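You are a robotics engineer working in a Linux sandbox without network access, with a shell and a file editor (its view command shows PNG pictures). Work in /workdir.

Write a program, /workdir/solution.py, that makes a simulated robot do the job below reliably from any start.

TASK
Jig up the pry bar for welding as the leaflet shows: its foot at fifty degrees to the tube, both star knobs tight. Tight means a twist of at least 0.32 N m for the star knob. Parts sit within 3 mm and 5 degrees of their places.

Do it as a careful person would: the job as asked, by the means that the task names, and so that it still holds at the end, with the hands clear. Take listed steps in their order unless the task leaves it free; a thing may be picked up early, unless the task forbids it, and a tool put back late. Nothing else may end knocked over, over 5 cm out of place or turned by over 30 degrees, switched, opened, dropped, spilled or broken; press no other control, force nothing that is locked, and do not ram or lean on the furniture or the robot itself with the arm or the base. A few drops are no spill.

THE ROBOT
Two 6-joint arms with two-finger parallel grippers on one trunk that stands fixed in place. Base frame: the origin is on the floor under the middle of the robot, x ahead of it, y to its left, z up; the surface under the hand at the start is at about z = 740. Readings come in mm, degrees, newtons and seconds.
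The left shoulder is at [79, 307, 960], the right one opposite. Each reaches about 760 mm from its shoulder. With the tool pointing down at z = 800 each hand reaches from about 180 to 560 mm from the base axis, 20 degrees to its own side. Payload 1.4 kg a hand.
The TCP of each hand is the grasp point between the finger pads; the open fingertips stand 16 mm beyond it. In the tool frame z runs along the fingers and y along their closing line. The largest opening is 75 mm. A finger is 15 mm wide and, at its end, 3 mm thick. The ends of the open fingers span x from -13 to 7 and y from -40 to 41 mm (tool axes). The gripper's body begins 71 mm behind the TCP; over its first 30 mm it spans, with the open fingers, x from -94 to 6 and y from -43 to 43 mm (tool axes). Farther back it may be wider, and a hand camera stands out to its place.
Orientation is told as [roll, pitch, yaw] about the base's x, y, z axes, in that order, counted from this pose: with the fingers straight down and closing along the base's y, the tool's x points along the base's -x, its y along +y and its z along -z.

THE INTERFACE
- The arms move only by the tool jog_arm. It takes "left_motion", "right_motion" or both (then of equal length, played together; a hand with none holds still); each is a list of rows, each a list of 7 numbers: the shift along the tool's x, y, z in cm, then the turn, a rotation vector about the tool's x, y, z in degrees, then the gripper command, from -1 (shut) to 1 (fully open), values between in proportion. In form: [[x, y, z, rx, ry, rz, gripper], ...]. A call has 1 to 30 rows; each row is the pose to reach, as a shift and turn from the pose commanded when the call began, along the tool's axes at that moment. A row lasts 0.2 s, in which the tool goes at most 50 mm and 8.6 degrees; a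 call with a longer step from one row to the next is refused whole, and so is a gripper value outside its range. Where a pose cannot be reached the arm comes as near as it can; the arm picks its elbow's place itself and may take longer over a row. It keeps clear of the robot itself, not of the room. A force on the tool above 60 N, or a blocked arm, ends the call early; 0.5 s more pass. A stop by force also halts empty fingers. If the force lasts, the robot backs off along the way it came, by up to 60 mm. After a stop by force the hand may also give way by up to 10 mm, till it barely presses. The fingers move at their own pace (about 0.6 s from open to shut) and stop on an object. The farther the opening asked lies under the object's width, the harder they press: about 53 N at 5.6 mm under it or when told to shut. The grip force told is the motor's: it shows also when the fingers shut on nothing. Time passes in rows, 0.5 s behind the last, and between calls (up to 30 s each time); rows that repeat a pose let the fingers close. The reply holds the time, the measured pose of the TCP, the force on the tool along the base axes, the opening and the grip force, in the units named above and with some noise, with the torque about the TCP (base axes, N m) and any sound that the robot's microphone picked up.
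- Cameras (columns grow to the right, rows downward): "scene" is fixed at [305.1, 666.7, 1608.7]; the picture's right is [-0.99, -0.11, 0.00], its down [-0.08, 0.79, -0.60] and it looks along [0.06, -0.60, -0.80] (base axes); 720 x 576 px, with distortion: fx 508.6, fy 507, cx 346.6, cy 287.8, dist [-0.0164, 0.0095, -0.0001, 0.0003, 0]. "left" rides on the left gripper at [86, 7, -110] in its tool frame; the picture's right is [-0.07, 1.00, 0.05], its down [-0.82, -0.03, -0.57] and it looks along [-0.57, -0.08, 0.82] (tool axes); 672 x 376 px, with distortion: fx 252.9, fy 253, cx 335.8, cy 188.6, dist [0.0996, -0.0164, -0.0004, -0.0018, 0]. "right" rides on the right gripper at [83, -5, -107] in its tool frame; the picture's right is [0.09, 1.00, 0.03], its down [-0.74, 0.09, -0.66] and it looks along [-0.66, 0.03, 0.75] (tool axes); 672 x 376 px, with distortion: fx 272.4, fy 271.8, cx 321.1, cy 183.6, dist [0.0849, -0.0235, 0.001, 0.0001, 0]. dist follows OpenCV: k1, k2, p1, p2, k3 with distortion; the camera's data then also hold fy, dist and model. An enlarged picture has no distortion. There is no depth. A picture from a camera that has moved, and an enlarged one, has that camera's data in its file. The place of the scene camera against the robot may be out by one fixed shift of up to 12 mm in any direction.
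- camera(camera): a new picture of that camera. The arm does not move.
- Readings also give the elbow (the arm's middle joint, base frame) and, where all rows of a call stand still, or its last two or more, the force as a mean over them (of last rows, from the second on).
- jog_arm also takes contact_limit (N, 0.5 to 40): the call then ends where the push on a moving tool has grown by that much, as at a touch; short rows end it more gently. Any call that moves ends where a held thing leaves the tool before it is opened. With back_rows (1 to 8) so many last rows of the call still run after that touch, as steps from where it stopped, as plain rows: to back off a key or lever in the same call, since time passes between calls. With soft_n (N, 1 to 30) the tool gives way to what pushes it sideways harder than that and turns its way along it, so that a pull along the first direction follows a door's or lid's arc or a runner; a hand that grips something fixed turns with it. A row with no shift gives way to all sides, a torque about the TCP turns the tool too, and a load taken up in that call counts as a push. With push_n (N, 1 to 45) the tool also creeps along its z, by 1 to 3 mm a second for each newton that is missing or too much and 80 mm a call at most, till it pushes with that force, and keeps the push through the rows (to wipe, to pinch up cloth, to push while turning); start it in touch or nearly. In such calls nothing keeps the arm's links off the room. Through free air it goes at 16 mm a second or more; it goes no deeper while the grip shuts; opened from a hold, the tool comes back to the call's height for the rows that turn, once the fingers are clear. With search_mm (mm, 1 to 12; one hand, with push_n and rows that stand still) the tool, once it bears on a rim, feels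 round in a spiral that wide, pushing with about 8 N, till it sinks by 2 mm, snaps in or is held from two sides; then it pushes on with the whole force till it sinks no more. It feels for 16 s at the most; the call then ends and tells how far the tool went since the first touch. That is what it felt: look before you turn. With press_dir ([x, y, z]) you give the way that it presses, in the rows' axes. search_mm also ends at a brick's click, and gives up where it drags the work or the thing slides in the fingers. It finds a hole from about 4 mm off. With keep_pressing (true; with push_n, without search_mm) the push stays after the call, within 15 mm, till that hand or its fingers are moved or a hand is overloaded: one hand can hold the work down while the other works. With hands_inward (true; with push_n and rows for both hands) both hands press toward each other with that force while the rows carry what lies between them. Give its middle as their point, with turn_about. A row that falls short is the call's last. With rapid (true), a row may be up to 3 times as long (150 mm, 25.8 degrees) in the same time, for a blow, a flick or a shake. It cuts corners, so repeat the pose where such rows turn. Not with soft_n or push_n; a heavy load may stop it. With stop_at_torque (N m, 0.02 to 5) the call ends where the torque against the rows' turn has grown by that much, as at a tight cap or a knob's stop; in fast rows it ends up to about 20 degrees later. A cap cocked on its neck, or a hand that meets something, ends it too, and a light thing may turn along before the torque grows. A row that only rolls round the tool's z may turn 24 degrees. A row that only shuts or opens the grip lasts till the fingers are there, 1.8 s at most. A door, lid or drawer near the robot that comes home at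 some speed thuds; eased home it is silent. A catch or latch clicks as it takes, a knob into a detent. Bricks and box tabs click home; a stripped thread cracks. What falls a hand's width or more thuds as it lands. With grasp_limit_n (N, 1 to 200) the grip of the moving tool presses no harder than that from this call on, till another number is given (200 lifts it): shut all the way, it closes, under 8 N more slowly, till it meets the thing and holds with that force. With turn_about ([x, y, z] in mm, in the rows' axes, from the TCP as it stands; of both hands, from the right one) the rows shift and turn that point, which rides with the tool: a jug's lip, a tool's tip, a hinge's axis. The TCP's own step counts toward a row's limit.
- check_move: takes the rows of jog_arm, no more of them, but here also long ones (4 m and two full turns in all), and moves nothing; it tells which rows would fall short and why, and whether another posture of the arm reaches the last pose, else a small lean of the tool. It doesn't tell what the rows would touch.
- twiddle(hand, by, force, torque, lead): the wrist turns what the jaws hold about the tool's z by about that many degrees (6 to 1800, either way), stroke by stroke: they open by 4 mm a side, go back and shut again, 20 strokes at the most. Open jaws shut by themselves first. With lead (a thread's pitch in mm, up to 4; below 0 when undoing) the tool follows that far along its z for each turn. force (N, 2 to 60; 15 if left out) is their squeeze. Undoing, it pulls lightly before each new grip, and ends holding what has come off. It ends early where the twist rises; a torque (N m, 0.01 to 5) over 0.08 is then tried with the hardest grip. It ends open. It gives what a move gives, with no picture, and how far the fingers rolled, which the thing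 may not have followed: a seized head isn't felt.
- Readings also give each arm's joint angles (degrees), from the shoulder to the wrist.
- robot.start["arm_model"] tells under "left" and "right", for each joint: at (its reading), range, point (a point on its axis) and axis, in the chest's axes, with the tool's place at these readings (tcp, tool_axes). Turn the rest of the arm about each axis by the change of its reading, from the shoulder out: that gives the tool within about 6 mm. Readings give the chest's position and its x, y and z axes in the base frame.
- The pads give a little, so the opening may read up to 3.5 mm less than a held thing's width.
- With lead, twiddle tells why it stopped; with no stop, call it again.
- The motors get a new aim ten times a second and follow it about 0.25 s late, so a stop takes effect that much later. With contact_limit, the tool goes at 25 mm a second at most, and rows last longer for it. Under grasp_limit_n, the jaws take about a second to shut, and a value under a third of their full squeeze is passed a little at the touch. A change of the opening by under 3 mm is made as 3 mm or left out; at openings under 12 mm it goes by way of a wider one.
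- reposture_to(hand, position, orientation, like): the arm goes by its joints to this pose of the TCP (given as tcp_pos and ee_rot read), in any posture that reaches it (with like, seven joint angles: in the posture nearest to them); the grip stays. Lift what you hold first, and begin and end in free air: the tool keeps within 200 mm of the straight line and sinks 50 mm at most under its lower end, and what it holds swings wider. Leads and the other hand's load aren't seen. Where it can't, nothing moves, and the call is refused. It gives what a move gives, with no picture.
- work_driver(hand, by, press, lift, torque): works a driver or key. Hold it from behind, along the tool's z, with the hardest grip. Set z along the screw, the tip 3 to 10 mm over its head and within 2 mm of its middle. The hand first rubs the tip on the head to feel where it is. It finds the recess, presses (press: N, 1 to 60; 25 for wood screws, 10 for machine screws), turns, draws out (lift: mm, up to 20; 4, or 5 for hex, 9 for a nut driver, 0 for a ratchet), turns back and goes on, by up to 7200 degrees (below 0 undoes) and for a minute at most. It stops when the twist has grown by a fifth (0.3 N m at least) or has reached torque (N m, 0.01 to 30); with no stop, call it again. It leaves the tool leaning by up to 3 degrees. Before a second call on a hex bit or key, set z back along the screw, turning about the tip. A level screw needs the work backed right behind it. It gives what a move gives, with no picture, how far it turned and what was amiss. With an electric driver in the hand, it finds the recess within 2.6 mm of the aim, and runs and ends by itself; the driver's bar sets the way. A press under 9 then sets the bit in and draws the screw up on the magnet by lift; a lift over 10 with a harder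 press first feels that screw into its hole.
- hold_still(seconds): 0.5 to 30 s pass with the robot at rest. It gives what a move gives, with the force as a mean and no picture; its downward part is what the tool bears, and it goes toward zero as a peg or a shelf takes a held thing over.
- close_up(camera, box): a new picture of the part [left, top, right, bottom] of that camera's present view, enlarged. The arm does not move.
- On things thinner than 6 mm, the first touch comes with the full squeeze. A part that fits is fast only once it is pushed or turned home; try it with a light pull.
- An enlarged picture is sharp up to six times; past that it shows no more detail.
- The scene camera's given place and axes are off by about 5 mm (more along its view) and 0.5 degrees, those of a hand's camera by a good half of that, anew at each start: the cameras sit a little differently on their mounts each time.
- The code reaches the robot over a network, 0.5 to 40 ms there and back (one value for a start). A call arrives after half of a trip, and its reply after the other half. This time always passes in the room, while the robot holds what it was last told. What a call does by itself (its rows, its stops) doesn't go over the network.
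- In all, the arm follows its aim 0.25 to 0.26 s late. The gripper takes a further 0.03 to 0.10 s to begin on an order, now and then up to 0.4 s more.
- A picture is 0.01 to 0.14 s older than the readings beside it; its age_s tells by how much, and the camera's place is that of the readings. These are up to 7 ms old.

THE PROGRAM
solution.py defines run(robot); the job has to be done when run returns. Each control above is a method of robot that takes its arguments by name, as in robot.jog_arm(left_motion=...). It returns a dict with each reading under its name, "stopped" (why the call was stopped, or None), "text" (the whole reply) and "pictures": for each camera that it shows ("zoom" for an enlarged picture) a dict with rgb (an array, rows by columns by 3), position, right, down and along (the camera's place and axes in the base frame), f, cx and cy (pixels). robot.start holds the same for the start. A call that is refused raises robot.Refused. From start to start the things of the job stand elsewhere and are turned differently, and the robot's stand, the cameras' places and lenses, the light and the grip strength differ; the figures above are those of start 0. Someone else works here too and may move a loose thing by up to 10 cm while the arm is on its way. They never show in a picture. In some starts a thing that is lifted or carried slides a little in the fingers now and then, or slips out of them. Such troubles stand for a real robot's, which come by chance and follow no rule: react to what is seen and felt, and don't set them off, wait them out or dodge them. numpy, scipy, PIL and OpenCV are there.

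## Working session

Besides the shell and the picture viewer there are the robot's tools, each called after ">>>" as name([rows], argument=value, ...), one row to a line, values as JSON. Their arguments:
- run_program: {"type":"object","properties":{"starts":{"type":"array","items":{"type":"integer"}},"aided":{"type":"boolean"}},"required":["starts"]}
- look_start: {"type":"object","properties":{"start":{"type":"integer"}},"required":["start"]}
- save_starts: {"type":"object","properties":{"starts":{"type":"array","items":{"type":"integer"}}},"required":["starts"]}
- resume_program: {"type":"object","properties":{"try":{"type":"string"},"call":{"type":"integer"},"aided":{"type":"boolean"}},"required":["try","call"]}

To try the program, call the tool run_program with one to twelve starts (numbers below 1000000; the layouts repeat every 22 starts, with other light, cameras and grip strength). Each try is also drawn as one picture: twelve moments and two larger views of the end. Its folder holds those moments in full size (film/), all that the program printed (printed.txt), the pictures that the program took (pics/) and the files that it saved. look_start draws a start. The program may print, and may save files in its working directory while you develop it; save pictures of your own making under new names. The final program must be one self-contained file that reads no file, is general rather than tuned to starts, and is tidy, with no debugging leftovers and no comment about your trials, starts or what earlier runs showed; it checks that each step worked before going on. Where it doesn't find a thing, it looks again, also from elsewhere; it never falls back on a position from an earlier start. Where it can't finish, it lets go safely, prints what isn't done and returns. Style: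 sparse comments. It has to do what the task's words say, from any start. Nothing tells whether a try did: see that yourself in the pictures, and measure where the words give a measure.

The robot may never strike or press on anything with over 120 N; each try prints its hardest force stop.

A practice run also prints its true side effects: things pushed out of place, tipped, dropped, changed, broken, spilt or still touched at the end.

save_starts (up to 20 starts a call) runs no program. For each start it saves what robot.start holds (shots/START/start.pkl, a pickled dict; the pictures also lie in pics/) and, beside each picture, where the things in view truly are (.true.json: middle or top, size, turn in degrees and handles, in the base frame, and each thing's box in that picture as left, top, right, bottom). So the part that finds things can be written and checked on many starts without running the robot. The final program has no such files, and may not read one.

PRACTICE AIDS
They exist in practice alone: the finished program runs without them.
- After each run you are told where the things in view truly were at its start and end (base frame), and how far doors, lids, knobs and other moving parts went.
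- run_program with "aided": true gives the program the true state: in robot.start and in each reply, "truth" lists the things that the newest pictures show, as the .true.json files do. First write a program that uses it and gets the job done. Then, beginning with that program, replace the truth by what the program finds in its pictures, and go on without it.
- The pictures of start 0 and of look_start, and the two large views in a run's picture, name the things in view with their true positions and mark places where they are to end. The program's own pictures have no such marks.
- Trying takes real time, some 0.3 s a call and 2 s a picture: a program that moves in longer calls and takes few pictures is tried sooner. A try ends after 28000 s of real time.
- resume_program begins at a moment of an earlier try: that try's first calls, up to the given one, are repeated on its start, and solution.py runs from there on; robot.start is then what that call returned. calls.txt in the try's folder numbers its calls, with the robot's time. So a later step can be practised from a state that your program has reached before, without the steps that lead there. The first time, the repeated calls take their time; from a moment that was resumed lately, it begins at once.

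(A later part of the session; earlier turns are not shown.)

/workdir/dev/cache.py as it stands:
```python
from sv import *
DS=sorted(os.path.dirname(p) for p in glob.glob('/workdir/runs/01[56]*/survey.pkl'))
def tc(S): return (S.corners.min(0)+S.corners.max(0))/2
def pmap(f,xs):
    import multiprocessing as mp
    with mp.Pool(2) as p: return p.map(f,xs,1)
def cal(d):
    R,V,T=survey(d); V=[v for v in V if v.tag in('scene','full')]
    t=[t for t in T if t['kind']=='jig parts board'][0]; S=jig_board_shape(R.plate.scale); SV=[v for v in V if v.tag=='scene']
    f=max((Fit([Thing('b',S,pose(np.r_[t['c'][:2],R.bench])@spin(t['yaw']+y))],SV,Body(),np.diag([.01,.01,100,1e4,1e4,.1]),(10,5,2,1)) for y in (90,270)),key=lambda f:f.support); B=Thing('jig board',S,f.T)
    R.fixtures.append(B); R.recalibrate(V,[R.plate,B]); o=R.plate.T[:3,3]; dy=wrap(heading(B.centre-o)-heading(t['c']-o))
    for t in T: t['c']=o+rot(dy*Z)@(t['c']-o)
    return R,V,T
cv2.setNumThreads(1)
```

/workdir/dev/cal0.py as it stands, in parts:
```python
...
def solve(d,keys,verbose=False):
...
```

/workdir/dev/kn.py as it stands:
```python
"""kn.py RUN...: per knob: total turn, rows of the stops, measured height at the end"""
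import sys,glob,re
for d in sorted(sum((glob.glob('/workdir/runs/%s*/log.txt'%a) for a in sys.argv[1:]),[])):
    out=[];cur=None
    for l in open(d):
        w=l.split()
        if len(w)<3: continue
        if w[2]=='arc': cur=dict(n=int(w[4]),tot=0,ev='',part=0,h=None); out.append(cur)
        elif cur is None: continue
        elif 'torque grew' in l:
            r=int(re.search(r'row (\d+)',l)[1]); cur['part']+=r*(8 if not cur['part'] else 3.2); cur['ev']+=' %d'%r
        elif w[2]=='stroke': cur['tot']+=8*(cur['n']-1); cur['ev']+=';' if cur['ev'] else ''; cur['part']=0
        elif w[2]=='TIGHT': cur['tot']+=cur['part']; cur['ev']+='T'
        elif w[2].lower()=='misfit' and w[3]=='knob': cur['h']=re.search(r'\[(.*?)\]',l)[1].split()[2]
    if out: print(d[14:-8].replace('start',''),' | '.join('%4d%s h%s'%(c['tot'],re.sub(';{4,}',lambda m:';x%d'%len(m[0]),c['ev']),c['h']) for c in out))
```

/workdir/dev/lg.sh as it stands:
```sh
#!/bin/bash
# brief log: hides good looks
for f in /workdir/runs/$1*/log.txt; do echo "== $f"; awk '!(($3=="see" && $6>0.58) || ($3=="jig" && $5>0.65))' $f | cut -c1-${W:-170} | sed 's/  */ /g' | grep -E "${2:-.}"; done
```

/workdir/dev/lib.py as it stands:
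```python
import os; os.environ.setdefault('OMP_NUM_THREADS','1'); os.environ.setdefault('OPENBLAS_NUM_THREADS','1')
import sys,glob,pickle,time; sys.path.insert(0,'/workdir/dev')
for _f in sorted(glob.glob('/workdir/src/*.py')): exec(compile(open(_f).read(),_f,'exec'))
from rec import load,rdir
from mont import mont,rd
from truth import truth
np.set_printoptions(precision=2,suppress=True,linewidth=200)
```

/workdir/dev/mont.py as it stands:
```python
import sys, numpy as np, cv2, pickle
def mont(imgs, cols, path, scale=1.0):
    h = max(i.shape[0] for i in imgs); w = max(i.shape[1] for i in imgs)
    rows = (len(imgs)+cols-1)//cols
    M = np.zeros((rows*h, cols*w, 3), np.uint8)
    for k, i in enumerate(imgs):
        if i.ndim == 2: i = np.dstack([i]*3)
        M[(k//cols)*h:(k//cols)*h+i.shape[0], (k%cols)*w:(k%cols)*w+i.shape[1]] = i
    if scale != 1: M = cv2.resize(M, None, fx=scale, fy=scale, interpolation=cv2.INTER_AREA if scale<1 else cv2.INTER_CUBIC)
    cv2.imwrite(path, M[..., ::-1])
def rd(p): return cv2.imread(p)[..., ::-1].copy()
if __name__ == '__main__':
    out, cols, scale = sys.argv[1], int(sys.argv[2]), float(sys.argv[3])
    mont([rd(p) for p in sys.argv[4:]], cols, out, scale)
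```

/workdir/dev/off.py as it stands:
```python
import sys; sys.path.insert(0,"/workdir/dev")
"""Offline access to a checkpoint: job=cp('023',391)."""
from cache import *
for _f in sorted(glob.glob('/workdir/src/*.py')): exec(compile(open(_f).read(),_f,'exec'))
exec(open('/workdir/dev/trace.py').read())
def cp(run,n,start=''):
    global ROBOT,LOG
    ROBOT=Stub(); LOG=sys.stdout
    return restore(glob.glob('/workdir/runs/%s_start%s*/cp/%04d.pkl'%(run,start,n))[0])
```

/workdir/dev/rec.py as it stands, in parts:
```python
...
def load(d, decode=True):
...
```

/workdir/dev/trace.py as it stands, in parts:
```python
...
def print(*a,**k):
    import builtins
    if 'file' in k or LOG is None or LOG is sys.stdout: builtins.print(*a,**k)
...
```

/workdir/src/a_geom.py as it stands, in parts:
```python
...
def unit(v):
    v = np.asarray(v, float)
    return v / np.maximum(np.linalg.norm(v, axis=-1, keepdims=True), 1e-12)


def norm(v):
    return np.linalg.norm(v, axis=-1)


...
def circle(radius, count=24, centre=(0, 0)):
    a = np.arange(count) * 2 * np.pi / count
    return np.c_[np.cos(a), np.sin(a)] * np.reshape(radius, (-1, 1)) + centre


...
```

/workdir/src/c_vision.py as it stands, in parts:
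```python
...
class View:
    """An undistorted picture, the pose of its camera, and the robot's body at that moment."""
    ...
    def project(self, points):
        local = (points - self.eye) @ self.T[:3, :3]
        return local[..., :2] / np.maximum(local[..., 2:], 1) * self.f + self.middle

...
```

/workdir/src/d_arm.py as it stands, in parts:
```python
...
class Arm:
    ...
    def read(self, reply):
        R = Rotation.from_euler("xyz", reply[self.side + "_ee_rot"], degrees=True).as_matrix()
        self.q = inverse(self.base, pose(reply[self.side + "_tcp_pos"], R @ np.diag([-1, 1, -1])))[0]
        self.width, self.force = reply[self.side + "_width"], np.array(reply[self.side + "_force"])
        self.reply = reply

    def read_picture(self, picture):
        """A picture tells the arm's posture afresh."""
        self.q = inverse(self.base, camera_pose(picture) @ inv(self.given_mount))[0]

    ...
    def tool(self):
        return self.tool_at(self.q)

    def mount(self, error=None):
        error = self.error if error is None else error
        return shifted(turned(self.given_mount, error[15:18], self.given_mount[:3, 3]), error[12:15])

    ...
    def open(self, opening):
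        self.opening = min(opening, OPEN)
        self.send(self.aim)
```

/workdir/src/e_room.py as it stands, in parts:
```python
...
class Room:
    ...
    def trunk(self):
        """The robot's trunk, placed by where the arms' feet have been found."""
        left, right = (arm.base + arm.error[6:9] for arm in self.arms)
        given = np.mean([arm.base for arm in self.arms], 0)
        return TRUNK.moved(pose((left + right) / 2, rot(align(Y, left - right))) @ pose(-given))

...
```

>>> run_program(starts=[150,172,194,200,201,202,203,204], aided=true)

```text
start 150: the program ran to its end; ended at 588 s after 415 calls; force stops 0; side effects: none; picture: runs/054_start150/film.png
truly, at the start (base frame, mm): jig plate middle [527.0, 23.0, 788.0], turned -121.0 degrees; stop pin middle [287.0, -141.0, 773.0], turned -25.0 degrees; stop pin middle [188.0, -416.0, 755.0], turned 90.0 degrees; stop pin middle [256.0, -174.0, 773.0], turned 163.0 degrees; tube saddle middle [348.0, -194.0, 772.0], turned -116.0 degrees; clamp strap middle [432.0, -307.0, 783.0], turned -119.0 degrees; tube saddle middle [432.0, -235.0, 772.0], turned -115.0 degrees; clamp strap middle [405.0, -364.0, 783.0], turned -124.0 degrees; copper chill block middle [508.0, -270.0, 765.0], turned -116.0 degrees; angle block middle [299.0, -303.0, 770.0], turned -115.0 degrees; handle tube middle [724.0, 375.0, 779.0], turned 171.0 degrees; steel sleeve middle [675.0, 258.0, 774.0], turned -171.0 degrees; forged bar foot middle [537.0, 306.0, 779.0], turned 63.0 degrees; star knob middle [708.0, 314.0, 767.0], turned -4.0 degrees; star knob middle [801.0, 253.0, 767.0], turned -131.0 degrees; jig parts board middle [362.0, -274.0, 772.0], turned -116.0 degrees
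truly, at the end (base frame, mm): jig plate middle [527.0, 23.0, 788.0], turned -121.0 degrees; stop pin middle [415.0, -96.0, 781.0], turned 30.0 degrees; stop pin middle [188.0, -416.0, 755.0], turned 90.0 degrees; stop pin middle [401.0, -7.0, 781.0], turned 170.0 degrees; tube saddle middle [552.0, 159.0, 780.0], turned -121.0 degrees; clamp strap middle [432.0, -307.0, 783.0], turned -119.0 degrees; tube saddle middle [503.0, 80.0, 780.0], turned -121.0 degrees; clamp strap middle [405.0, -364.0, 783.0], turned -124.0 degrees; copper chill block middle [469.0, 22.0, 773.0], turned -85.0 degrees; angle block middle [299.0, -303.0, 770.0], turned -115.0 degrees; handle tube middle [724.0, 375.0, 779.0], turned 171.0 degrees; steel sleeve middle [675.0, 258.0, 774.0], turned -171.0 degrees; forged bar foot middle [537.0, 306.0, 779.0], turned 63.0 degrees; star knob middle [708.0, 314.0, 767.0], turned -4.0 degrees; star knob middle [801.0, 253.0, 767.0], turned -131.0 degrees; jig parts board middle [362.0, -274.0, 772.0], turned -116.0 degrees

start 172: the program ran to its end; ended at 1650 s after 1235 calls; force stops 0; side effects: none; picture: runs/054_start172/film.png
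truly, at the start (base frame, mm): jig plate middle [528.0, 24.0, 788.0], turned -121.0 degrees; stop pin middle [282.0, -179.0, 773.0], turned 0.0 degrees; stop pin middle [166.0, -460.0, 755.0], turned 169.0 degrees; stop pin middle [261.0, -183.0, 773.0], turned 78.0 degrees; tube saddle middle [335.0, -221.0, 772.0], turned -112.0 degrees; clamp strap middle [429.0, -321.0, 783.0], turned -128.0 degrees; tube saddle middle [420.0, -256.0, 772.0], turned -112.0 degrees; clamp strap middle [404.0, -384.0, 783.0], turned -126.0 degrees; copper chill block middle [497.0, -288.0, 765.0], turned -113.0 degrees; angle block middle [292.0, -334.0, 770.0], turned -111.0 degrees; handle tube middle [724.0, 375.0, 779.0], turned 171.0 degrees; steel sleeve middle [675.0, 258.0, 774.0], turned -171.0 degrees; forged bar foot middle [537.0, 306.0, 779.0], turned 63.0 degrees; star knob middle [708.0, 314.0, 767.0], turned -4.0 degrees; star knob middle [801.0, 253.0, 767.0], turned -131.0 degrees; jig parts board middle [353.0, -300.0, 772.0], turned -112.0 degrees
truly, at the end (base frame, mm): jig plate middle [528.0, 24.0, 788.0], turned -121.0 degrees; stop pin middle [583.0, 212.0, 781.0], turned -159.0 degrees; stop pin middle [401.0, -6.0, 781.0], turned 32.0 degrees; tube saddle middle [552.0, 160.0, 780.0], turned -120.0 degrees; clamp strap middle [585.0, 140.0, 791.0], turned -121.0 degrees; tube saddle middle [504.0, 80.0, 780.0], turned -120.0 degrees; clamp strap middle [536.0, 61.0, 791.0], turned -121.0 degrees; angle block middle [472.0, -87.0, 779.0], turned -121.0 degrees; handle tube middle [499.0, 71.0, 797.0], turned -120.0 degrees; steel sleeve middle [471.0, 22.0, 805.0], turned -154.0 degrees; forged bar foot middle [424.0, -81.0, 794.0], turned -71.0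 degrees; star knob middle [589.0, 138.0, 829.0], turned -72.0 degrees; star knob middle [541.0, 58.0, 829.0], turned 157.0 degrees

start 194: the simulator could not run this start; take another

start 200: the program ran to its end; ended at 1329 s after 1009 calls; force stops 0; side effects: none; picture: runs/054_start200/film.png
truly, at the start (base frame, mm): jig plate middle [406.0, 227.0, 780.0], turned -88.0 degrees; stop pin middle [392.0, -165.0, 766.0], turned 89.0 degrees; stop pin middle [336.0, -237.0, 761.0], turned -1.0 degrees; stop pin middle [304.0, -85.0, 761.0], turned 147.0 degrees; tube saddle middle [487.0, 15.0, 753.0], turned -88.0 degrees; clamp strap middle [585.0, -125.0, 775.0], turned -89.0 degrees; tube saddle middle [556.0, -62.0, 765.0], turned 85.0 degrees; clamp strap middle [637.0, -170.0, 754.0], turned -95.0 degrees; copper chill block middle [633.0, -61.0, 758.0], turned 81.0 degrees; angle block middle [435.0, -272.0, 755.0], turned 172.0 degrees; handle tube middle [320.0, 618.0, 772.0], turned 14.0 degrees; steel sleeve middle [350.0, 505.0, 767.0], turned -70.0 degrees; forged bar foot middle [274.0, 492.0, 772.0], turned -37.0 degrees; star knob middle [408.0, 515.0, 761.0], turned -43.0 degrees; star knob middle [438.0, 577.0, 761.0], turned 38.0 degrees; bar parts board middle [355.0, 559.0, 751.0], turned -80.0 degrees
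truly, at the end (base frame, mm): jig plate middle [406.0, 227.0, 780.0], turned -88.0 degrees; stop pin middle [323.0, 139.0, 774.0], turned -83.0 degrees; stop pin middle [378.0, 76.0, 774.0], turned 137.0 degrees; stop pin middle [353.0, 401.0, 774.0], turned -90.0 degrees; tube saddle middle [359.0, 258.0, 772.0], turned -88.0 degrees; clamp strap middle [390.0, 347.0, 783.0], turned -88.0 degrees; tube saddle middle [355.0, 346.0, 772.0], turned 92.0 degrees; clamp strap middle [394.0, 260.0, 783.0], turned -88.0 degrees; copper chill block middle [361.0, 196.0, 766.0], turned 123.0 degrees; angle block middle [418.0, 112.0, 771.0], turned -88.0 degrees; handle tube middle [359.0, 248.0, 789.0], turned -88.0 degrees; steel sleeve middle [361.0, 197.0, 796.0], turned -171.0 degrees; forged bar foot middle [377.0, 94.0, 786.0], turned -37.0 degrees; star knob middle [396.0, 347.0, 818.0], turned -143.0 degrees; star knob middle [399.0, 260.0, 818.0], turned -142.0 degrees

start 201: the program ran to its end; ended at 1475 s after 1011 calls; force stops 0; side effects: none; picture: runs/054_start201/film.png
truly, at the start (base frame, mm): jig plate middle [433.0, 184.0, 779.0], turned -98.0 degrees; stop pin middle [313.0, -40.0, 761.0], turned -128.0 degrees; stop pin middle [247.0, -51.0, 761.0], turned -47.0 degrees; stop pin middle [237.0, -242.0, 761.0], turned -161.0 degrees; tube saddle middle [360.0, -105.0, 764.0], turned 101.0 degrees; clamp strap middle [485.0, -145.0, 775.0], turned -79.0 degrees; tube saddle middle [445.0, -89.0, 764.0], turned 101.0 degrees; clamp strap middle [497.0, -207.0, 775.0], turned -79.0 degrees; copper chill block middle [521.0, -75.0, 758.0], turned -111.0 degrees; angle block middle [382.0, -215.0, 763.0], turned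 -79.0 degrees; handle tube middle [457.0, 596.0, 771.0], turned -3.0 degrees; steel sleeve middle [435.0, 509.0, 766.0], turned -42.0 degrees; forged bar foot middle [338.0, 477.0, 771.0], turned 18.0 degrees; star knob middle [516.0, 515.0, 760.0], turned -177.0 degrees; star knob middle [585.0, 489.0, 760.0], turned 119.0 degrees; bar parts board middle [440.0, 533.0, 750.0], turned -84.0 degrees
truly, at the end (base frame, mm): jig plate middle [433.0, 184.0, 779.0], turned -98.0 degrees; stop pin middle [411.0, 365.0, 773.0], turned -62.0 degrees; stop pin middle [335.0, 112.0, 773.0], turned 3.0 degrees; stop pin middle [379.0, 40.0, 773.0], turned -163.0 degrees; tube saddle middle [404.0, 310.0, 772.0], turned -98.0 degrees; clamp strap middle [439.0, 305.0, 782.0], turned -97.0 degrees; tube saddle middle [391.0, 224.0, 772.0], turned -98.0 degrees; clamp strap middle [427.0, 219.0, 782.0], turned -98.0 degrees; copper chill block middle [383.0, 162.0, 765.0], turned -63.0 degrees; angle block middle [425.0, 69.0, 771.0], turned -98.0 degrees; handle tube middle [390.0, 212.0, 788.0], turned -98.0 degrees; steel sleeve middle [384.0, 161.0, 795.0], turned 118.0 degrees; forged bar foot middle [382.0, 57.0, 785.0], turned -48.0 degrees; star knob middle [444.0, 304.0, 818.0], turned 149.0 degrees; star knob middle [432.0, 218.0, 818.0], turned -33.0 degrees; jig parts board middle [414.0, -159.0, 764.0], turned -80.0 degrees

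start 202: the program ran to its end; ended at 1056 s after 858 calls; force stops 0; side effects: none; picture: runs/054_start202/film.png
truly, at the start (base frame, mm): jig plate middle [533.0, 104.0, 789.0], turned -87.0 degrees; stop pin middle [322.0, -174.0, 771.0], turned 170.0 degrees; stop pin middle [435.0, -328.0, 771.0], turned 11.0 degrees; stop pin middle [628.0, -323.0, 771.0], turned 39.0 degrees; tube saddle middle [470.0, -161.0, 774.0], turned 69.0 degrees; clamp strap middle [545.0, -262.0, 784.0], turned -115.0 degrees; tube saddle middle [545.0, -196.0, 774.0], turned 65.0 degrees; clamp strap middle [526.0, -374.0, 760.0], turned -36.0 degrees; copper chill block middle [612.0, -227.0, 768.0], turned -134.0 degrees; angle block middle [427.0, -259.0, 773.0], turned -115.0 degrees; handle tube middle [579.0, 497.0, 782.0], turned -16.0 degrees; steel sleeve middle [557.0, 391.0, 777.0], turned 75.0 degrees; forged bar foot middle [518.0, 450.0, 782.0], turned -8.0 degrees; star knob middle [630.0, 358.0, 771.0], turned -42.0 degrees; star knob middle [673.0, 326.0, 771.0], turned -14.0 degrees; jig parts board middle [482.0, -233.0, 774.0], turned -115.0 degrees
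truly, at the end (base frame, mm): jig plate middle [533.0, 104.0, 789.0], turned -87.0 degrees; stop pin middle [455.0, 20.0, 783.0], turned -177.0 degrees; stop pin middle [508.0, -39.0, 783.0], turned -91.0 degrees; stop pin middle [480.0, 271.0, 783.0], turned 22.0 degrees; tube saddle middle [483.0, 217.0, 781.0], turned 93.0 degrees; clamp strap middle [521.0, 136.0, 791.0], turned -87.0 degrees; tube saddle middle [487.0, 134.0, 781.0], turned 93.0 degrees; clamp strap middle [516.0, 219.0, 791.0], turned -87.0 degrees; angle block middle [546.0, -5.0, 780.0], turned -87.0 degrees; handle tube middle [488.0, 124.0, 797.0], turned -86.0 degrees; steel sleeve middle [491.0, 75.0, 803.0], turned 39.0 degrees; forged bar foot middle [507.0, -22.0, 794.0], turned -37.0 degrees; star knob middle [521.0, 219.0, 825.0], turned -4.0 degrees; star knob middle [525.0, 136.0, 825.0], turned 24.0 degrees; jig parts board middle [482.0, -233.0, 774.0], turned -115.0 degrees

start 203: the program ran to its end; ended at 1619 s after 1230 calls; force stops 0; side effects: none; picture: runs/054_start203/film.png
truly, at the start (base frame, mm): jig plate middle [506.0, 42.0, 786.0], turned 179.0 degrees; stop pin middle [316.0, -214.0, 768.0], turned -76.0 degrees; stop pin middle [377.0, -114.0, 768.0], turned -148.0 degrees; stop pin middle [571.0, -143.0, 768.0], turned 37.0 degrees; tube saddle middle [308.0, -322.0, 766.0], turned 80.0 degrees; clamp strap middle [569.0, -284.0, 782.0], turned -99.0 degrees; tube saddle middle [551.0, -220.0, 771.0], turned 81.0 degrees; clamp strap middle [559.0, -344.0, 782.0], turned -99.0 degrees; copper chill block middle [625.0, -232.0, 765.0], turned 72.0 degrees; angle block middle [454.0, -314.0, 770.0], turned -101.0 degrees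; handle tube middle [588.0, 469.0, 780.0], turned -179.0 degrees; steel sleeve middle [577.0, 327.0, 775.0], turned 143.0 degrees; forged bar foot middle [484.0, 373.0, 779.0], turned 126.0 degrees; star knob middle [611.0, 347.0, 769.0], turned -65.0 degrees; star knob middle [684.0, 292.0, 769.0], turned -26.0 degrees; bar parts board middle [583.0, 393.0, 759.0], turned -105.0 degrees
truly, at the end (base frame, mm): jig plate middle [508.0, 40.0, 786.0], turned 178.0 degrees; stop pin middle [365.0, 76.0, 780.0], turned -174.0 degrees; stop pin middle [429.0, 125.0, 780.0], turned -112.0 degrees; stop pin middle [678.0, 80.0, 780.0], turned 62.0 degrees; tube saddle middle [625.0, 82.0, 779.0], turned -1.0 degrees; clamp strap middle [623.0, 47.0, 789.0], turned 178.0 degrees; tube saddle middle [542.0, 83.0, 779.0], turned 179.0 degrees; clamp strap middle [540.0, 49.0, 789.0], turned 178.0 degrees; copper chill block middle [481.0, 86.0, 773.0], turned -164.0 degrees; angle block middle [397.0, 35.0, 778.0], turned 179.0 degrees; handle tube middle [531.0, 84.0, 794.0], turned 179.0 degrees; steel sleeve middle [481.0, 84.0, 801.0], turned 107.0 degrees; forged bar foot middle [383.0, 75.0, 792.0], turned -131.0 degrees; star knob middle [540.0, 45.0, 823.0], turned 132.0 degrees; star knob middle [624.0, 42.0, 823.0], turned -148.0 degrees; jig parts board middle [500.0, -273.0, 772.0], turned -99.0 degrees

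start 204: the program ran to its end; ended at 1320 s after 1027 calls; force stops 0; side effects: none; picture: runs/054_start204/film.png
truly, at the start (base frame, mm): jig plate middle [492.0, 226.0, 771.0], turned -176.0 degrees; stop pin middle [440.0, 100.0, 740.0], turned -170.0 degrees; stop pin middle [389.0, 60.0, 752.0], turned -89.0 degrees; stop pin middle [480.0, -154.0, 752.0], turned -77.0 degrees; tube saddle middle [500.0, 33.0, 756.0], turned 103.0 degrees; clamp strap middle [627.0, -2.0, 766.0], turned -77.0 degrees; tube saddle middle [584.0, 53.0, 756.0], turned 103.0 degrees; clamp strap middle [703.0, -97.0, 741.0], turned -56.0 degrees; copper chill block middle [660.0, 70.0, 749.0], turned -55.0 degrees; angle block middle [528.0, -76.0, 755.0], turned -77.0 degrees; handle tube middle [384.0, 707.0, 766.0], turned 7.0 degrees; steel sleeve middle [371.0, 589.0, 760.0], turned 64.0 degrees; forged bar foot middle [301.0, 588.0, 765.0], turned -61.0 degrees; star knob middle [430.0, 631.0, 754.0], turned -18.0 degrees; star knob middle [521.0, 542.0, 754.0], turned 115.0 degrees; bar parts board middle [401.0, 627.0, 743.0], turned -89.0 degrees
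truly, at the end (base frame, mm): jig plate middle [492.0, 226.0, 771.0], turned -176.0 degrees; stop pin middle [341.0, 250.0, 765.0], turned -60.0 degrees; stop pin middle [403.0, 307.0, 765.0], turned -49.0 degrees; stop pin middle [666.0, 283.0, 765.0], turned -6.0 degrees; tube saddle middle [523.0, 274.0, 763.0], turned 4.0 degrees; clamp strap middle [526.0, 239.0, 774.0], turned -177.0 degrees; tube saddle middle [610.0, 280.0, 763.0], turned -176.0 degrees; clamp strap middle [612.0, 245.0, 774.0], turned -176.0 degrees; copper chill block middle [460.0, 270.0, 757.0], turned -83.0 degrees; angle block middle [378.0, 211.0, 763.0], turned -177.0 degrees; handle tube middle [513.0, 273.0, 780.0], turned -176.0 degrees; steel sleeve middle [461.0, 270.0, 787.0], turned -45.0 degrees; forged bar foot middle [360.0, 251.0, 777.0], turned -126.0 degrees; star knob middle [612.0, 240.0, 809.0], turned 44.0 degrees; star knob middle [526.0, 234.0, 809.0], turned 60.0 degrees
```

```bash
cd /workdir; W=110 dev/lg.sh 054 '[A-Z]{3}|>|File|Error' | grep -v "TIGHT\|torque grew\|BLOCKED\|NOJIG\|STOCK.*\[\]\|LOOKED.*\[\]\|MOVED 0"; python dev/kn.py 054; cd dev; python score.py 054
```

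```text
== /workdir/runs/054_start150/log.txt
 309 394 TROUBLE the pin lies otherwise than it seemed
 314 400 TROUBLE the pin lies otherwise than it seemed
 319 404 TROUBLE the pin is not where it was
 344 455 TROUBLE the pin is not where it was
 370 505 TROUBLE the pin is not where it was
 395 550 TROUBLE the pin is not where it was
 415 587 CRASH DEV LIMIT
 415 587 END cpu 120 mem 380 5 0
== /workdir/runs/054_start172/log.txt
 661 756 MISFIT foot 2.5 mm 0.7 deg [ 2.3 -0.8 -0.5] E[0.4 1. 0.6] t0/0
 933 1081 TROUBLE no knob can be brought to its place
 959 1123 TROUBLE no knob can be brought to its place
1235 1649 END cpu 206 mem 284 14 2
== /workdir/runs/054_start200/log.txt
1009 1329 END cpu 183 mem 279 14 2
== /workdir/runs/054_start201/log.txt
 100 212 LOOKED [582. 507. 766.] 40 missing ['knob']
 100 212 STOCK boards 2 missing ['knob']
 575 679 > l left hand out of reach, approached as far as the arm can: row 1 (row 1: the arm can't take th
 767 929 LOOKED [198. 244. 793.] 40 missing ['knob']
 767 929 STOCK boards 2 missing ['knob']
 767 929 TROUBLE no knob is to be seen
 810 992 TROUBLE no knob is to be seen
1011 1475 END cpu 252 mem 346 14 2
== /workdir/runs/054_start202/log.txt
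 858 1056 END cpu 164 mem 302 14 2
== /workdir/runs/054_start203/log.txt
 314 431 TROUBLE the pin lies otherwise than it seemed
 509 606 > l stopped in row 5 (left hand): the held thing left the tool; the commanded pose is now the mea
 510 608 TROUBLE the tube is not where it was
 524 628 LOOKED [606. 409. 859.] 169 missing ['knob']
 920 1026 TROUBLE no knob is to be seen
1123 1375 PLATE MOVED 2.1 mm 0.67 deg
1230 1618 END cpu 223 mem 352 14 2
== /workdir/runs/054_start204/log.txt
 808 882 TROUBLE the knob is not where it was
1027 1320 END cpu 190 mem 331 14 2
054_172 2707 4 10T 2 4T h-0.4 | 2748 7 9T 2 4T h-0.1
054_200 2142 22; 2 10T 2 5T h0.4 | 2158 23; 2 13T 2 4T h-0.4
054_201 2801 20 11T 2 4T h-0.4 | 2678 22; 2 8T 2 4T h-0.4
054_202 2033 17 13T 2 5T h0.3 | 2046 18 13T 2 4T h0.2
054_203 2804 11; 3 10; 2 4T 2 4T h0.2 | 2846 11 10T 2 5T h0.1
054_204 2145 15; 2 9T 2 3T h0.1 | 2180 3 13T 2 6T h-0.2
54_172 13 max 2.4 tilt 0 tu -1.0,0.9,-0.4/1 sl -0.4,2.3,0.3/0 fo 1.9,-0.9,-0.2/0 st 0.6/0 0.6/0 kz 0.1 0.1
54_200 14 max 1.3 tilt 0 tu -0.2,0.2,0.2/0 sl -1.1,0.4,0.5/0 fo -0.8,-0.4,0.2/1 st 1.1/0 0.2/0 kz -0.1 -0.1
54_201 14 max 1.5 tilt 0 tu 1.0,0.3,-0.3/0 sl 0.3,1.5,-0.0/0 fo 0.9,-0.2,-0.3/0 st 0.4/1 0.5/0 kz 0.3 0.3
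54_202 13 max 1.4 tilt 0 tu 0.2,0.7,-0.1/1 sl -0.2,1.3,-0.5/0 fo -0.5,-0.0,-0.2/0 st 0.5/0 0.9/0 kz -0.0 -0.0
54_203 14 max 1.6 tilt 0 tu 0.1,0.1,-0.7/1 sl 0.1,1.6,-0.2/0 fo -0.2,0.8,0.2/1 st 0.9/0 0.6/0 kz 0.1 0.1
54_204 14 max 1.2 tilt 0 tu -0.6,0.8,0.2/0 sl -0.5,0.7,0.5/0 fo -0.8,0.8,0.2/0 st 0.7/-1 0.9/0 kz -0.1 -0.1
```

```bash
cd /workdir; tail -42 runs/054_start150/log.txt | cut -c1-150; ls runs/054_start150/o | tail -22 | tr '\n' ' '
```

```text
 256  335     jig r 0.85 1371 [ 0.4 -0.6 -0.1] [-0.   0.  -0.1]
 258  337     jig r 0.86 1383 [-0.1 -0.2  0.3] [-0. -0. -0.]
 258  337   aimed [-0.1 -0.5 17.5] [-0.1  0.3  0.2] E[0.6 0.6 0.7] t0/1
 265  347   lowered 15.7/-1.5 12.9/-0.9 9.6/-0.7 9.4/2.6 3.2/-3.5 2.0/-1.3 -0.0/-1.2 [-0.  -0.5 -0. ] [-1.8, -3.7, 0.3]
 268  350     jig r 0.87 1529 [-1.8  1.3 -0.3] [-0.2  0.1  0.2]
 270  350     see pin r 0.75 [0.8 0.7] d [-0.1  0.6 -0.2] [ 0.1 -0.7  0.1] sc 0.5 S E[ 0.3 -0.4  1.2] t1/0
 270  350 misfit pin 0.6 mm 0.6 deg [ 0.2 -0.5  0.1] E[ 0.3 -0.4  1.2] t1/0
 271  350  pick pin right cost 3.2 lean 44 [ 286. -121.  768.] [ 9. -0. 26.] [-0.7  0.  -0.7]
 275  361     see pin r 0.68 [0.7 0.7] d [ 1.6 -1.8 -0.9] [-0.  -0.4 -0. ] sc 10.0 L E[ 2.6  1.9 -0.2] t90/90
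 278  363     see pin r 0.66 [0.7 0.7] d [0.1 1.2 0.3] [-0.1 -0.1 -0.1] sc 11.2 L E[ 2.5  0.7 -0.4] t90/90
 281  366   grasped 19.7 of 20.6 [ 0.   1.1 -0.3]
 284  367     see pin r 0.60 [0.6 0.6] d [-0.  -0.1  0.5] [0.2 0.2 0.2] sc 6.6 L E[1.  1.1 0.4] t89/89
 284  367  seat pin right lean 44
 286  374     jig r 0.88 1122 [-0.2  1.6 -0.4] [ 0.  -0.1  0.3]
 288  374     see pin r 0.74 [0.8 0.8] d [-1.   0.   1.3] [ 0.2 -0.5  0.2] sc 0.4 S E[ 0.6 -0.2  1. ] t2/1
 290  375     jig r 0.88 1064 [ 0.1 -0.6  0.4] [-0.1  0.1 -0.1]
 292  375     see pin r 0.75 [0.8 0.8] d [-0.  -0.  -0.2] [-0.1  0.1 -0.1] sc 0.4 S E[ 0.3 -0.8  1.1] t0/1
 292  375   aimed [ 0.   0.5 21.9] [-0.1  0.4  0.2] E[ 0.3 -0.8  1.1] t0/1
 299  382   lowered 17.8/-2.3 16.1/-0.5 11.5/-1.6 8.2/-1.4 4.1/-2.1 1.0/-1.6 -0.6/-0.3 [-0.  -0.8 -0.6] [-2.1, -3.1, 3.1]
 302  386     jig r 0.83 1188 [-0.4  0.4 -0. ] [ 0.1 -0.  -0. ]
 304  386     see pin r 0.74 [0.8 0.7] d [-0.1  0.5 -0.9] [-0.1 -0.8 -0.2] sc 0.5 S E[ 0.3 -0.6  1.1] t0/0
 304  386 misfit pin 0.2 mm 0.2 deg [ 0.2 -0.2 -0. ] E[ 0.3 -0.6  1.1] t0/0
 305  386  pick pin right cost 3.0 lean 8 [ 198. -389.  749.] [-13.  -0.   6.] [1. 0. 0.]
 309  394     see pin r 0.54 [0.4 0.6] d [-3.3 15.3 -7.8] [ 0.  -0.8 -0.1] sc 0.7 L E[-13.5  -3.8   9.4] t90/90
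 309  394 TROUBLE the pin lies otherwise than it seemed
 310  394  pick pin right cost 5.4 lean 27 [ 201. -375.  758.] [-9. -0. -5.] [ 1.   0.  -0.3]
 314  400     see pin r 0.62 [0.6 0.6] d [  3.2 -16.2   2.7] [ 0.1  0.2 -0.2] sc 15.5 L E[0.8 0.2 1.5] t90/90
 314  400 TROUBLE the pin lies otherwise than it seemed
 315  400  pick pin right cost 4.2 lean 7 [ 197. -389.  751.] [-13.  -0.   6.] [1. 0. 0.]
 319  404 TROUBLE the pin is not where it was
 339  447 LOOKED [ 197. -389.  751.] 115 missing []
 340  447  pick pin right cost 4.5 lean 14 [ 198. -389.  749.] [-13.  -0.   6.] [1. 0. 0.]
 344  455 TROUBLE the pin is not where it was
 365  496 LOOKED [ 198. -389.  749.] 115 missing []
 366  496  pick pin right cost 6.1 lean 7 [ 198. -389.  749.] [-13.  -0.   6.] [1. 0. 0.]
 370  505 TROUBLE the pin is not where it was
 390  543 LOOKED [ 198. -389.  749.] 115 missing []
 391  543  pick pin right cost 6.7 lean 12 [ 197. -388.  750.] [-13.  -0.   6.] [1. 0. 0.]
 395  550 TROUBLE the pin is not where it was
 415  587 LOOKED [ 197. -388.  750.] 115 missing []
 415  587 CRASH DEV LIMIT
 415  587 END cpu 120 mem 380 5 0
0250_jig.jpg 0252_jig.jpg 0254_jig.jpg 0256_jig.jpg 0258_jig.jpg 0268_jig.jpg 0270_pin.jpg 0275_pin.jpg 0278_pin.jpg 0284_pin.jpg 0286_jig.jpg 0288_pin.jpg 0290_jig.jpg 0292_pin.jpg 0302_jig.jpg 0304_pin.jpg 0309_pin.jpg 0314_pin.jpg 0319_lost.jpg 0344_lost.jpg 0370_lost.jpg 0395_lost.jpg 
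```

```bash
cd /workdir/runs/054_start150/o; python /workdir/dev/mont.py /tmp/m.png 2 0.62 0309_pin.jpg 0314_pin.jpg 0319_lost.jpg 0344_lost.jpg 0370_lost.jpg 0395_lost.jpg
```

```text
(no output)
```

View /tmp/m.png

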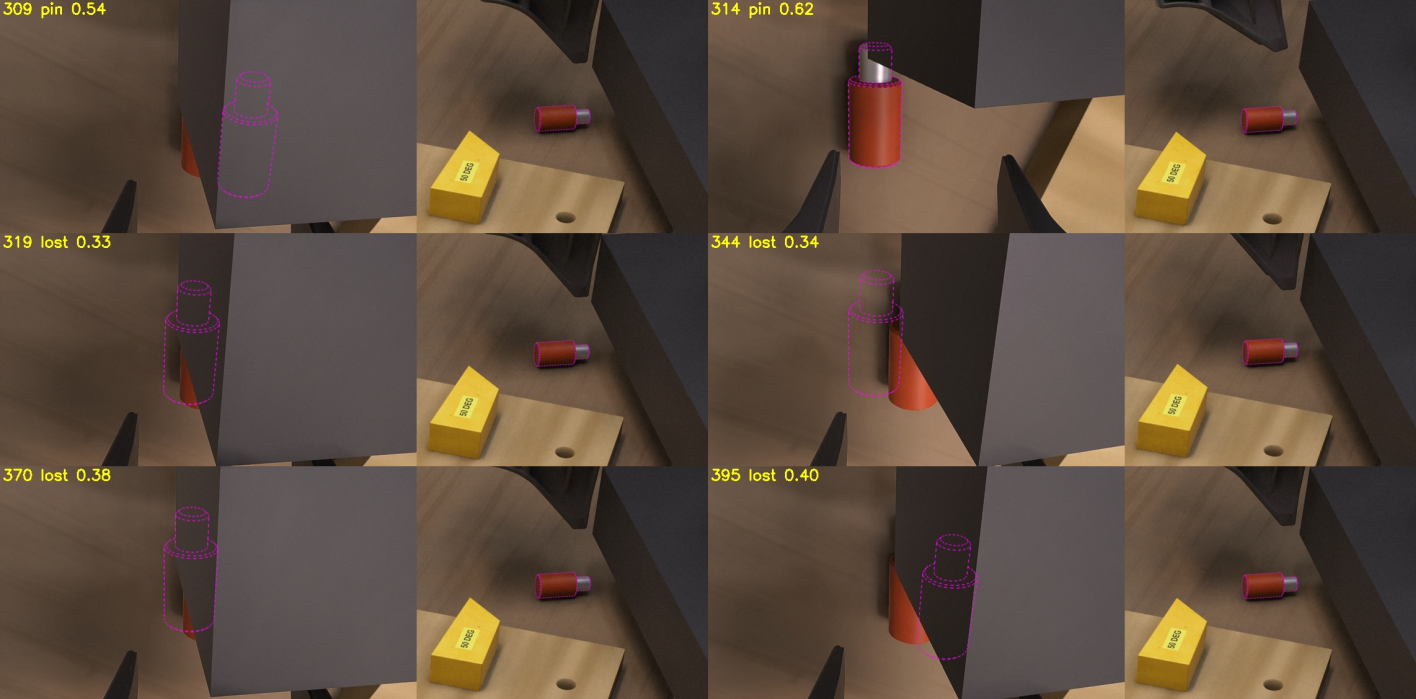

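View /workdir/runs/054_start172/film.png

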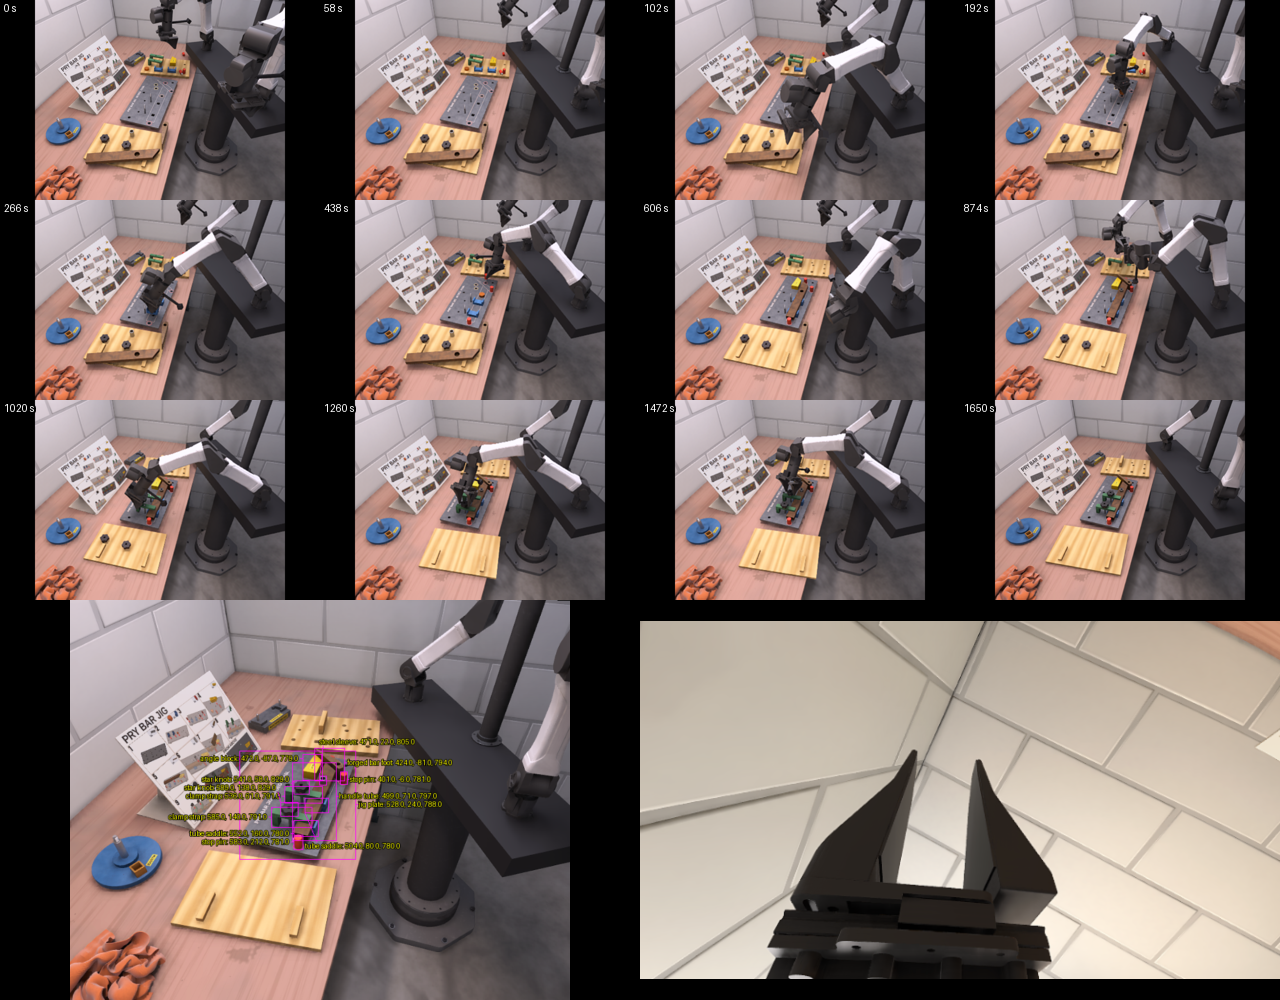

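```bash
cd /workdir/dev; ls ../runs/054_start150/cp | tail -9 | tr '\n' ' '; cat > /tmp/t.py <<'E'
exec(open('/workdir/dev/off.py').read())
job=cp('054',305,'150'); R=job.room
print(R.trunk.solids[0][0].round()); print([a.error[6:9].round(1) for a in R.arms], R.bench, R.arms[0].base, job.tie)
L=load('/workdir/runs/054_start150'); arm=R.arms[1]; ims=[]; V=[]
for n in range(305,396):
    c=L[n]
    if c[0]=='close_up' and c[1]['camera']=='right' and n in (307,308,312,313,317,318,342,343,368,369,393,394):
        p=c[2]['pictures']['zoom']; arm.read_picture(p); arm.fix=np.eye(4); v=View(p,arm.tool@arm.mount(),None); im=v.rgb.copy(); V.append((v.T,v.f,v.middle))
        C=R.trunk.solids[0][0]
        for a,b in itertools.combinations(C,2):
            if np.sort(np.abs(unit(a-b)))[-1]>0.9985 or abs(norm(a-b)-47)<1 or abs(norm(a-b)-235)<1 or abs(norm(a-b)-844)<.5:
                P=np.linspace(a,b,400); P=P[(P-v.eye)@v.T[:3,2]>5]
                for q in v.project(P):
                    if np.abs(q).max()<2000: cv2.circle(im,tuple(map(int,q)),2,(0,255,0),-1)
        print(n,v.eye.round()); ims.append(im)
pickle.dump(V,open('/tmp/V.pkl','wb')); mont(ims,2,'/tmp/m.png')
E
python /tmp/t.py
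```

```text
0270.pkl 0284.pkl 0304.pkl 0309.pkl 0314.pkl 0339.pkl 0365.pkl 0390.pkl 0415.pkl Traceback (most recent call last):
  File "/tmp/t.py", line 2, in <module>
    job=cp('054',305,'150'); R=job.room
  File "<string>", line 9, in cp
IndexError: list index out of range
```

View /tmp/m.png

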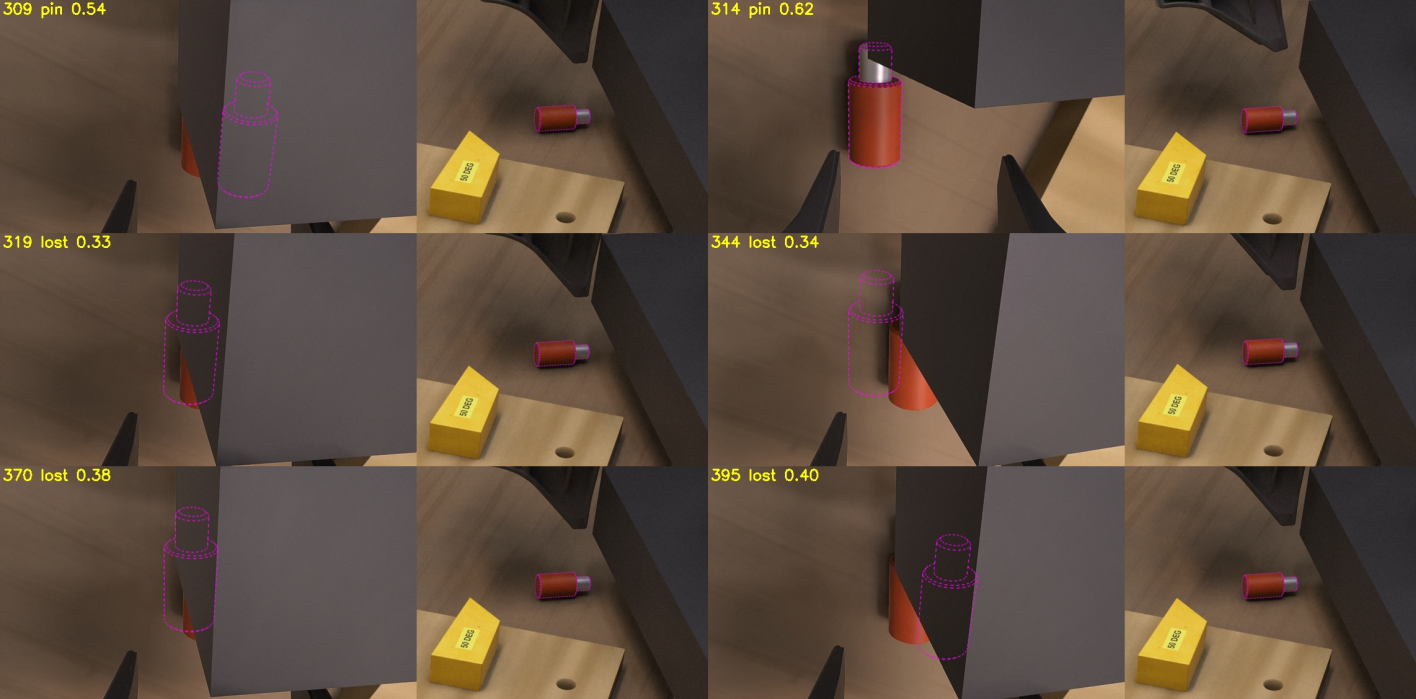

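```bash
cd /workdir/dev; sed -i "s/cp('054',305/cp('054',304/" /tmp/t.py; python /tmp/t.py
```

```text
[[ -64. -395.  808.]
 [ -64. -395.  855.]
 [ -68.  449.  808.]
 [ -68.  449.  855.]
 [ 171. -394.  808.]
 [ 171. -394.  855.]
 [ 167.  450.  808.]
 [ 167.  450.  855.]]
[array([ 2.5, 27.2, -6.6]), array([ 5.2, 27.7, -6.7])] 739.1005988242377 [ 60. 300. 960.] (array([527.  ,  23.  , 772.43]), array([529.59,  49.9 , 766.5 ]), array([[ 1.,  0.,  0.],
       [-0.,  1.,  0.],
       [ 0.,  0.,  1.]]))
308 [ 101. -425.  934.]
313 [ 138. -464.  945.]
318 [  97. -426.  934.]
343 [  97. -445.  928.]
369 [  99. -422.  934.]
394 [  96. -439.  930.]
```

View /tmp/m.png

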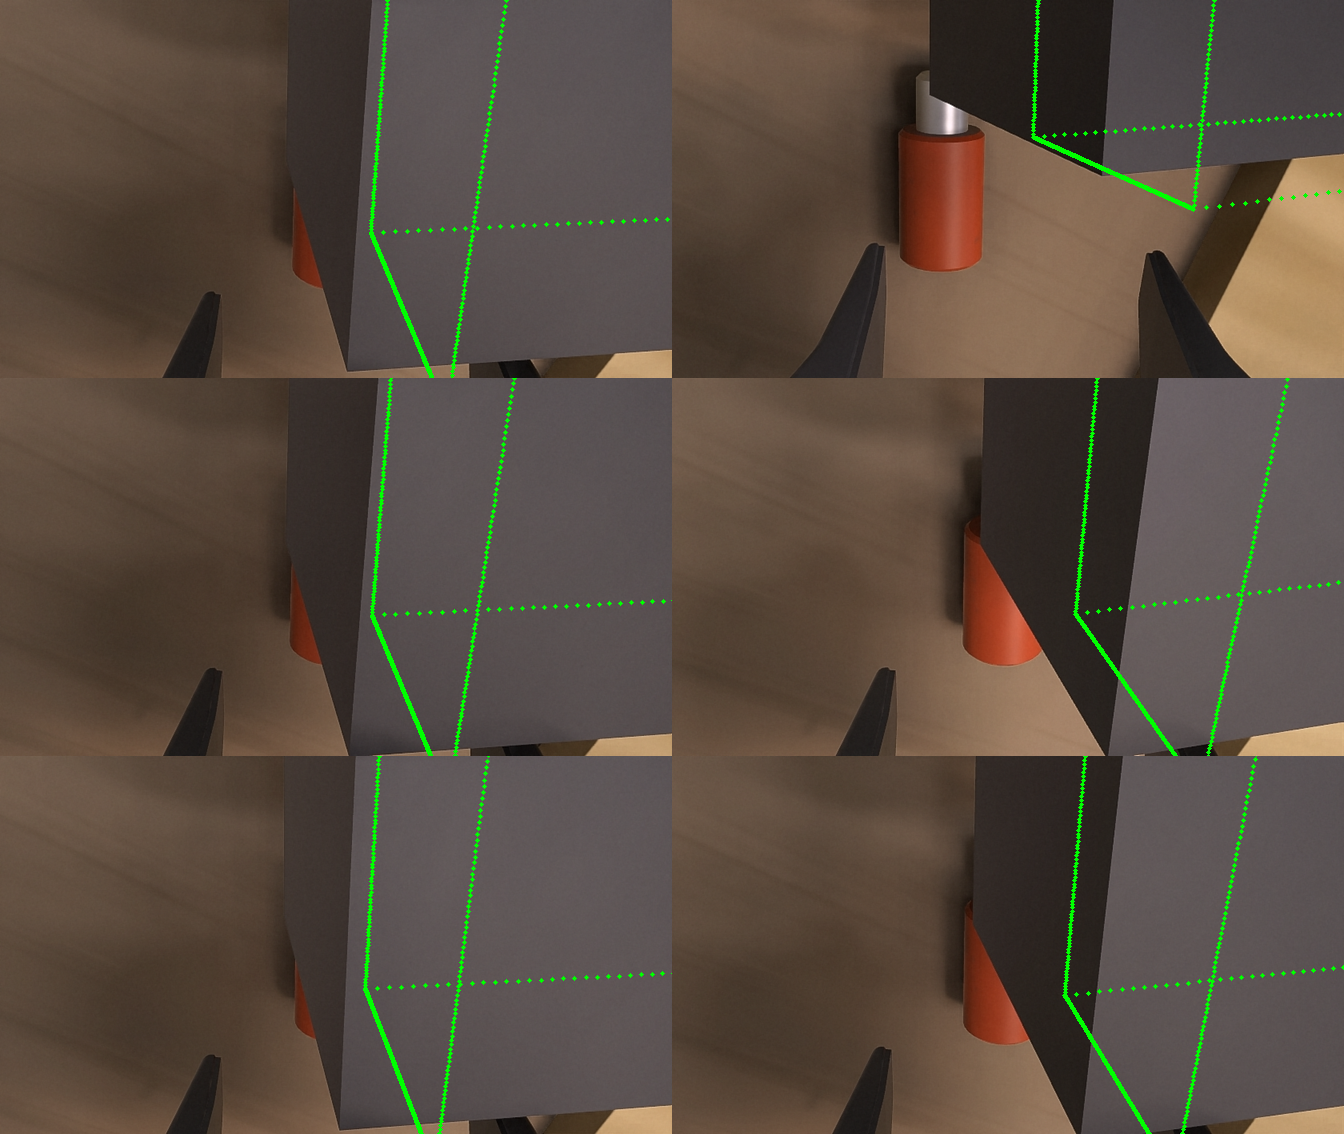

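```bash
cd /workdir/dev; cat > /tmp/t2.py <<'E'
exec(open('/workdir/dev/off.py').read())
V=pickle.load(open('/tmp/V.pkl','rb'))
def tri(obs):
    A=np.zeros((3,3)); b=np.zeros(3)
    for k,p in obs:
        T,f,m=V[k]; r=unit(T[:3,:3]@np.r_[(np.array(p)-m)/f,1]); M=np.eye(3)-np.outer(r,r); A+=M; b+=M@T[:3,3]
    return np.linalg.solve(A,b)
print(tri([(0,(347,371)),(1,(431,175)),(4,(339,373))]),tri([(1,(258,95)),(0,(288,165)),(3,(309,168))]))
ims=[]
for s in (150,172,200,201,202,203,204):
    n=int(sorted(glob.glob('/workdir/runs/054_start%d/cp/*'%s))[0][-8:-4]); job=cp('054',n,s); R=job.room; v=R.scene
    print(s,[a.error[6:9].round(1) for a in R.arms],(job.tie[1]-job.tie[0]).round())
    im=cv2.resize(v.rgb,None,fx=3,fy=3,interpolation=cv2.INTER_CUBIC); im=np.uint8(255*(im/255)**.6); C=R.trunk.solids[0][0]
    for a,b in itertools.combinations(C,2):
        if min(abs(norm(a-b)-d) for d in (47,235,844))<.5:
            for q in v.project(np.linspace(a,b,int(norm(a-b)/6))): cv2.circle(im,tuple(map(int,(q+.5)*3)),1,(0,255,0),-1)
    im=cv2.copyMakeBorder(im,900,900,900,900,0)
    for c in (C[5],C[7]):
        x,y=np.int32(v.project(c)*3)+900; ims.append(im[y-130:y+130,x-130:x+130])
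mont(ims,5,'/tmp/m.png')
E
python /tmp/t2.py
```

```text
[ 166.   -406.15  851.71] [ 166.04 -406.08  789.1 ]
150 [array([ 2.5, 27.2, -6.6]), array([ 5.2, 27.7, -6.7])] [ 3. 27. -6.]
172 [array([-16.1,  -8.9,  -7.3]), array([-17.9,  -7.8,  -6.8])] [-19. -12.  -6.]
200 [array([-7.7, 20.6,  1.7]), array([-10.1,  19.1,  -4. ])] [-11.  19.   1.]
201 [array([-5. , 21.1,  0.5]), array([-4.6, 17.2,  0.7])] [-6. 18.  2.]
202 [array([-10.3,   7.5,  -6.1]), array([-11.9,   6. ,  -6.9])] [-12.   7.  -8.]
203 [array([-0.8,  8.4, -9.4]), array([-2.7,  9. , -5.2])] [-4.  7. -5.]
204 [array([-4.2, 20.4,  8.8]), array([ 1. , 23.1, 10. ])] [-5. 27. 10.]
```

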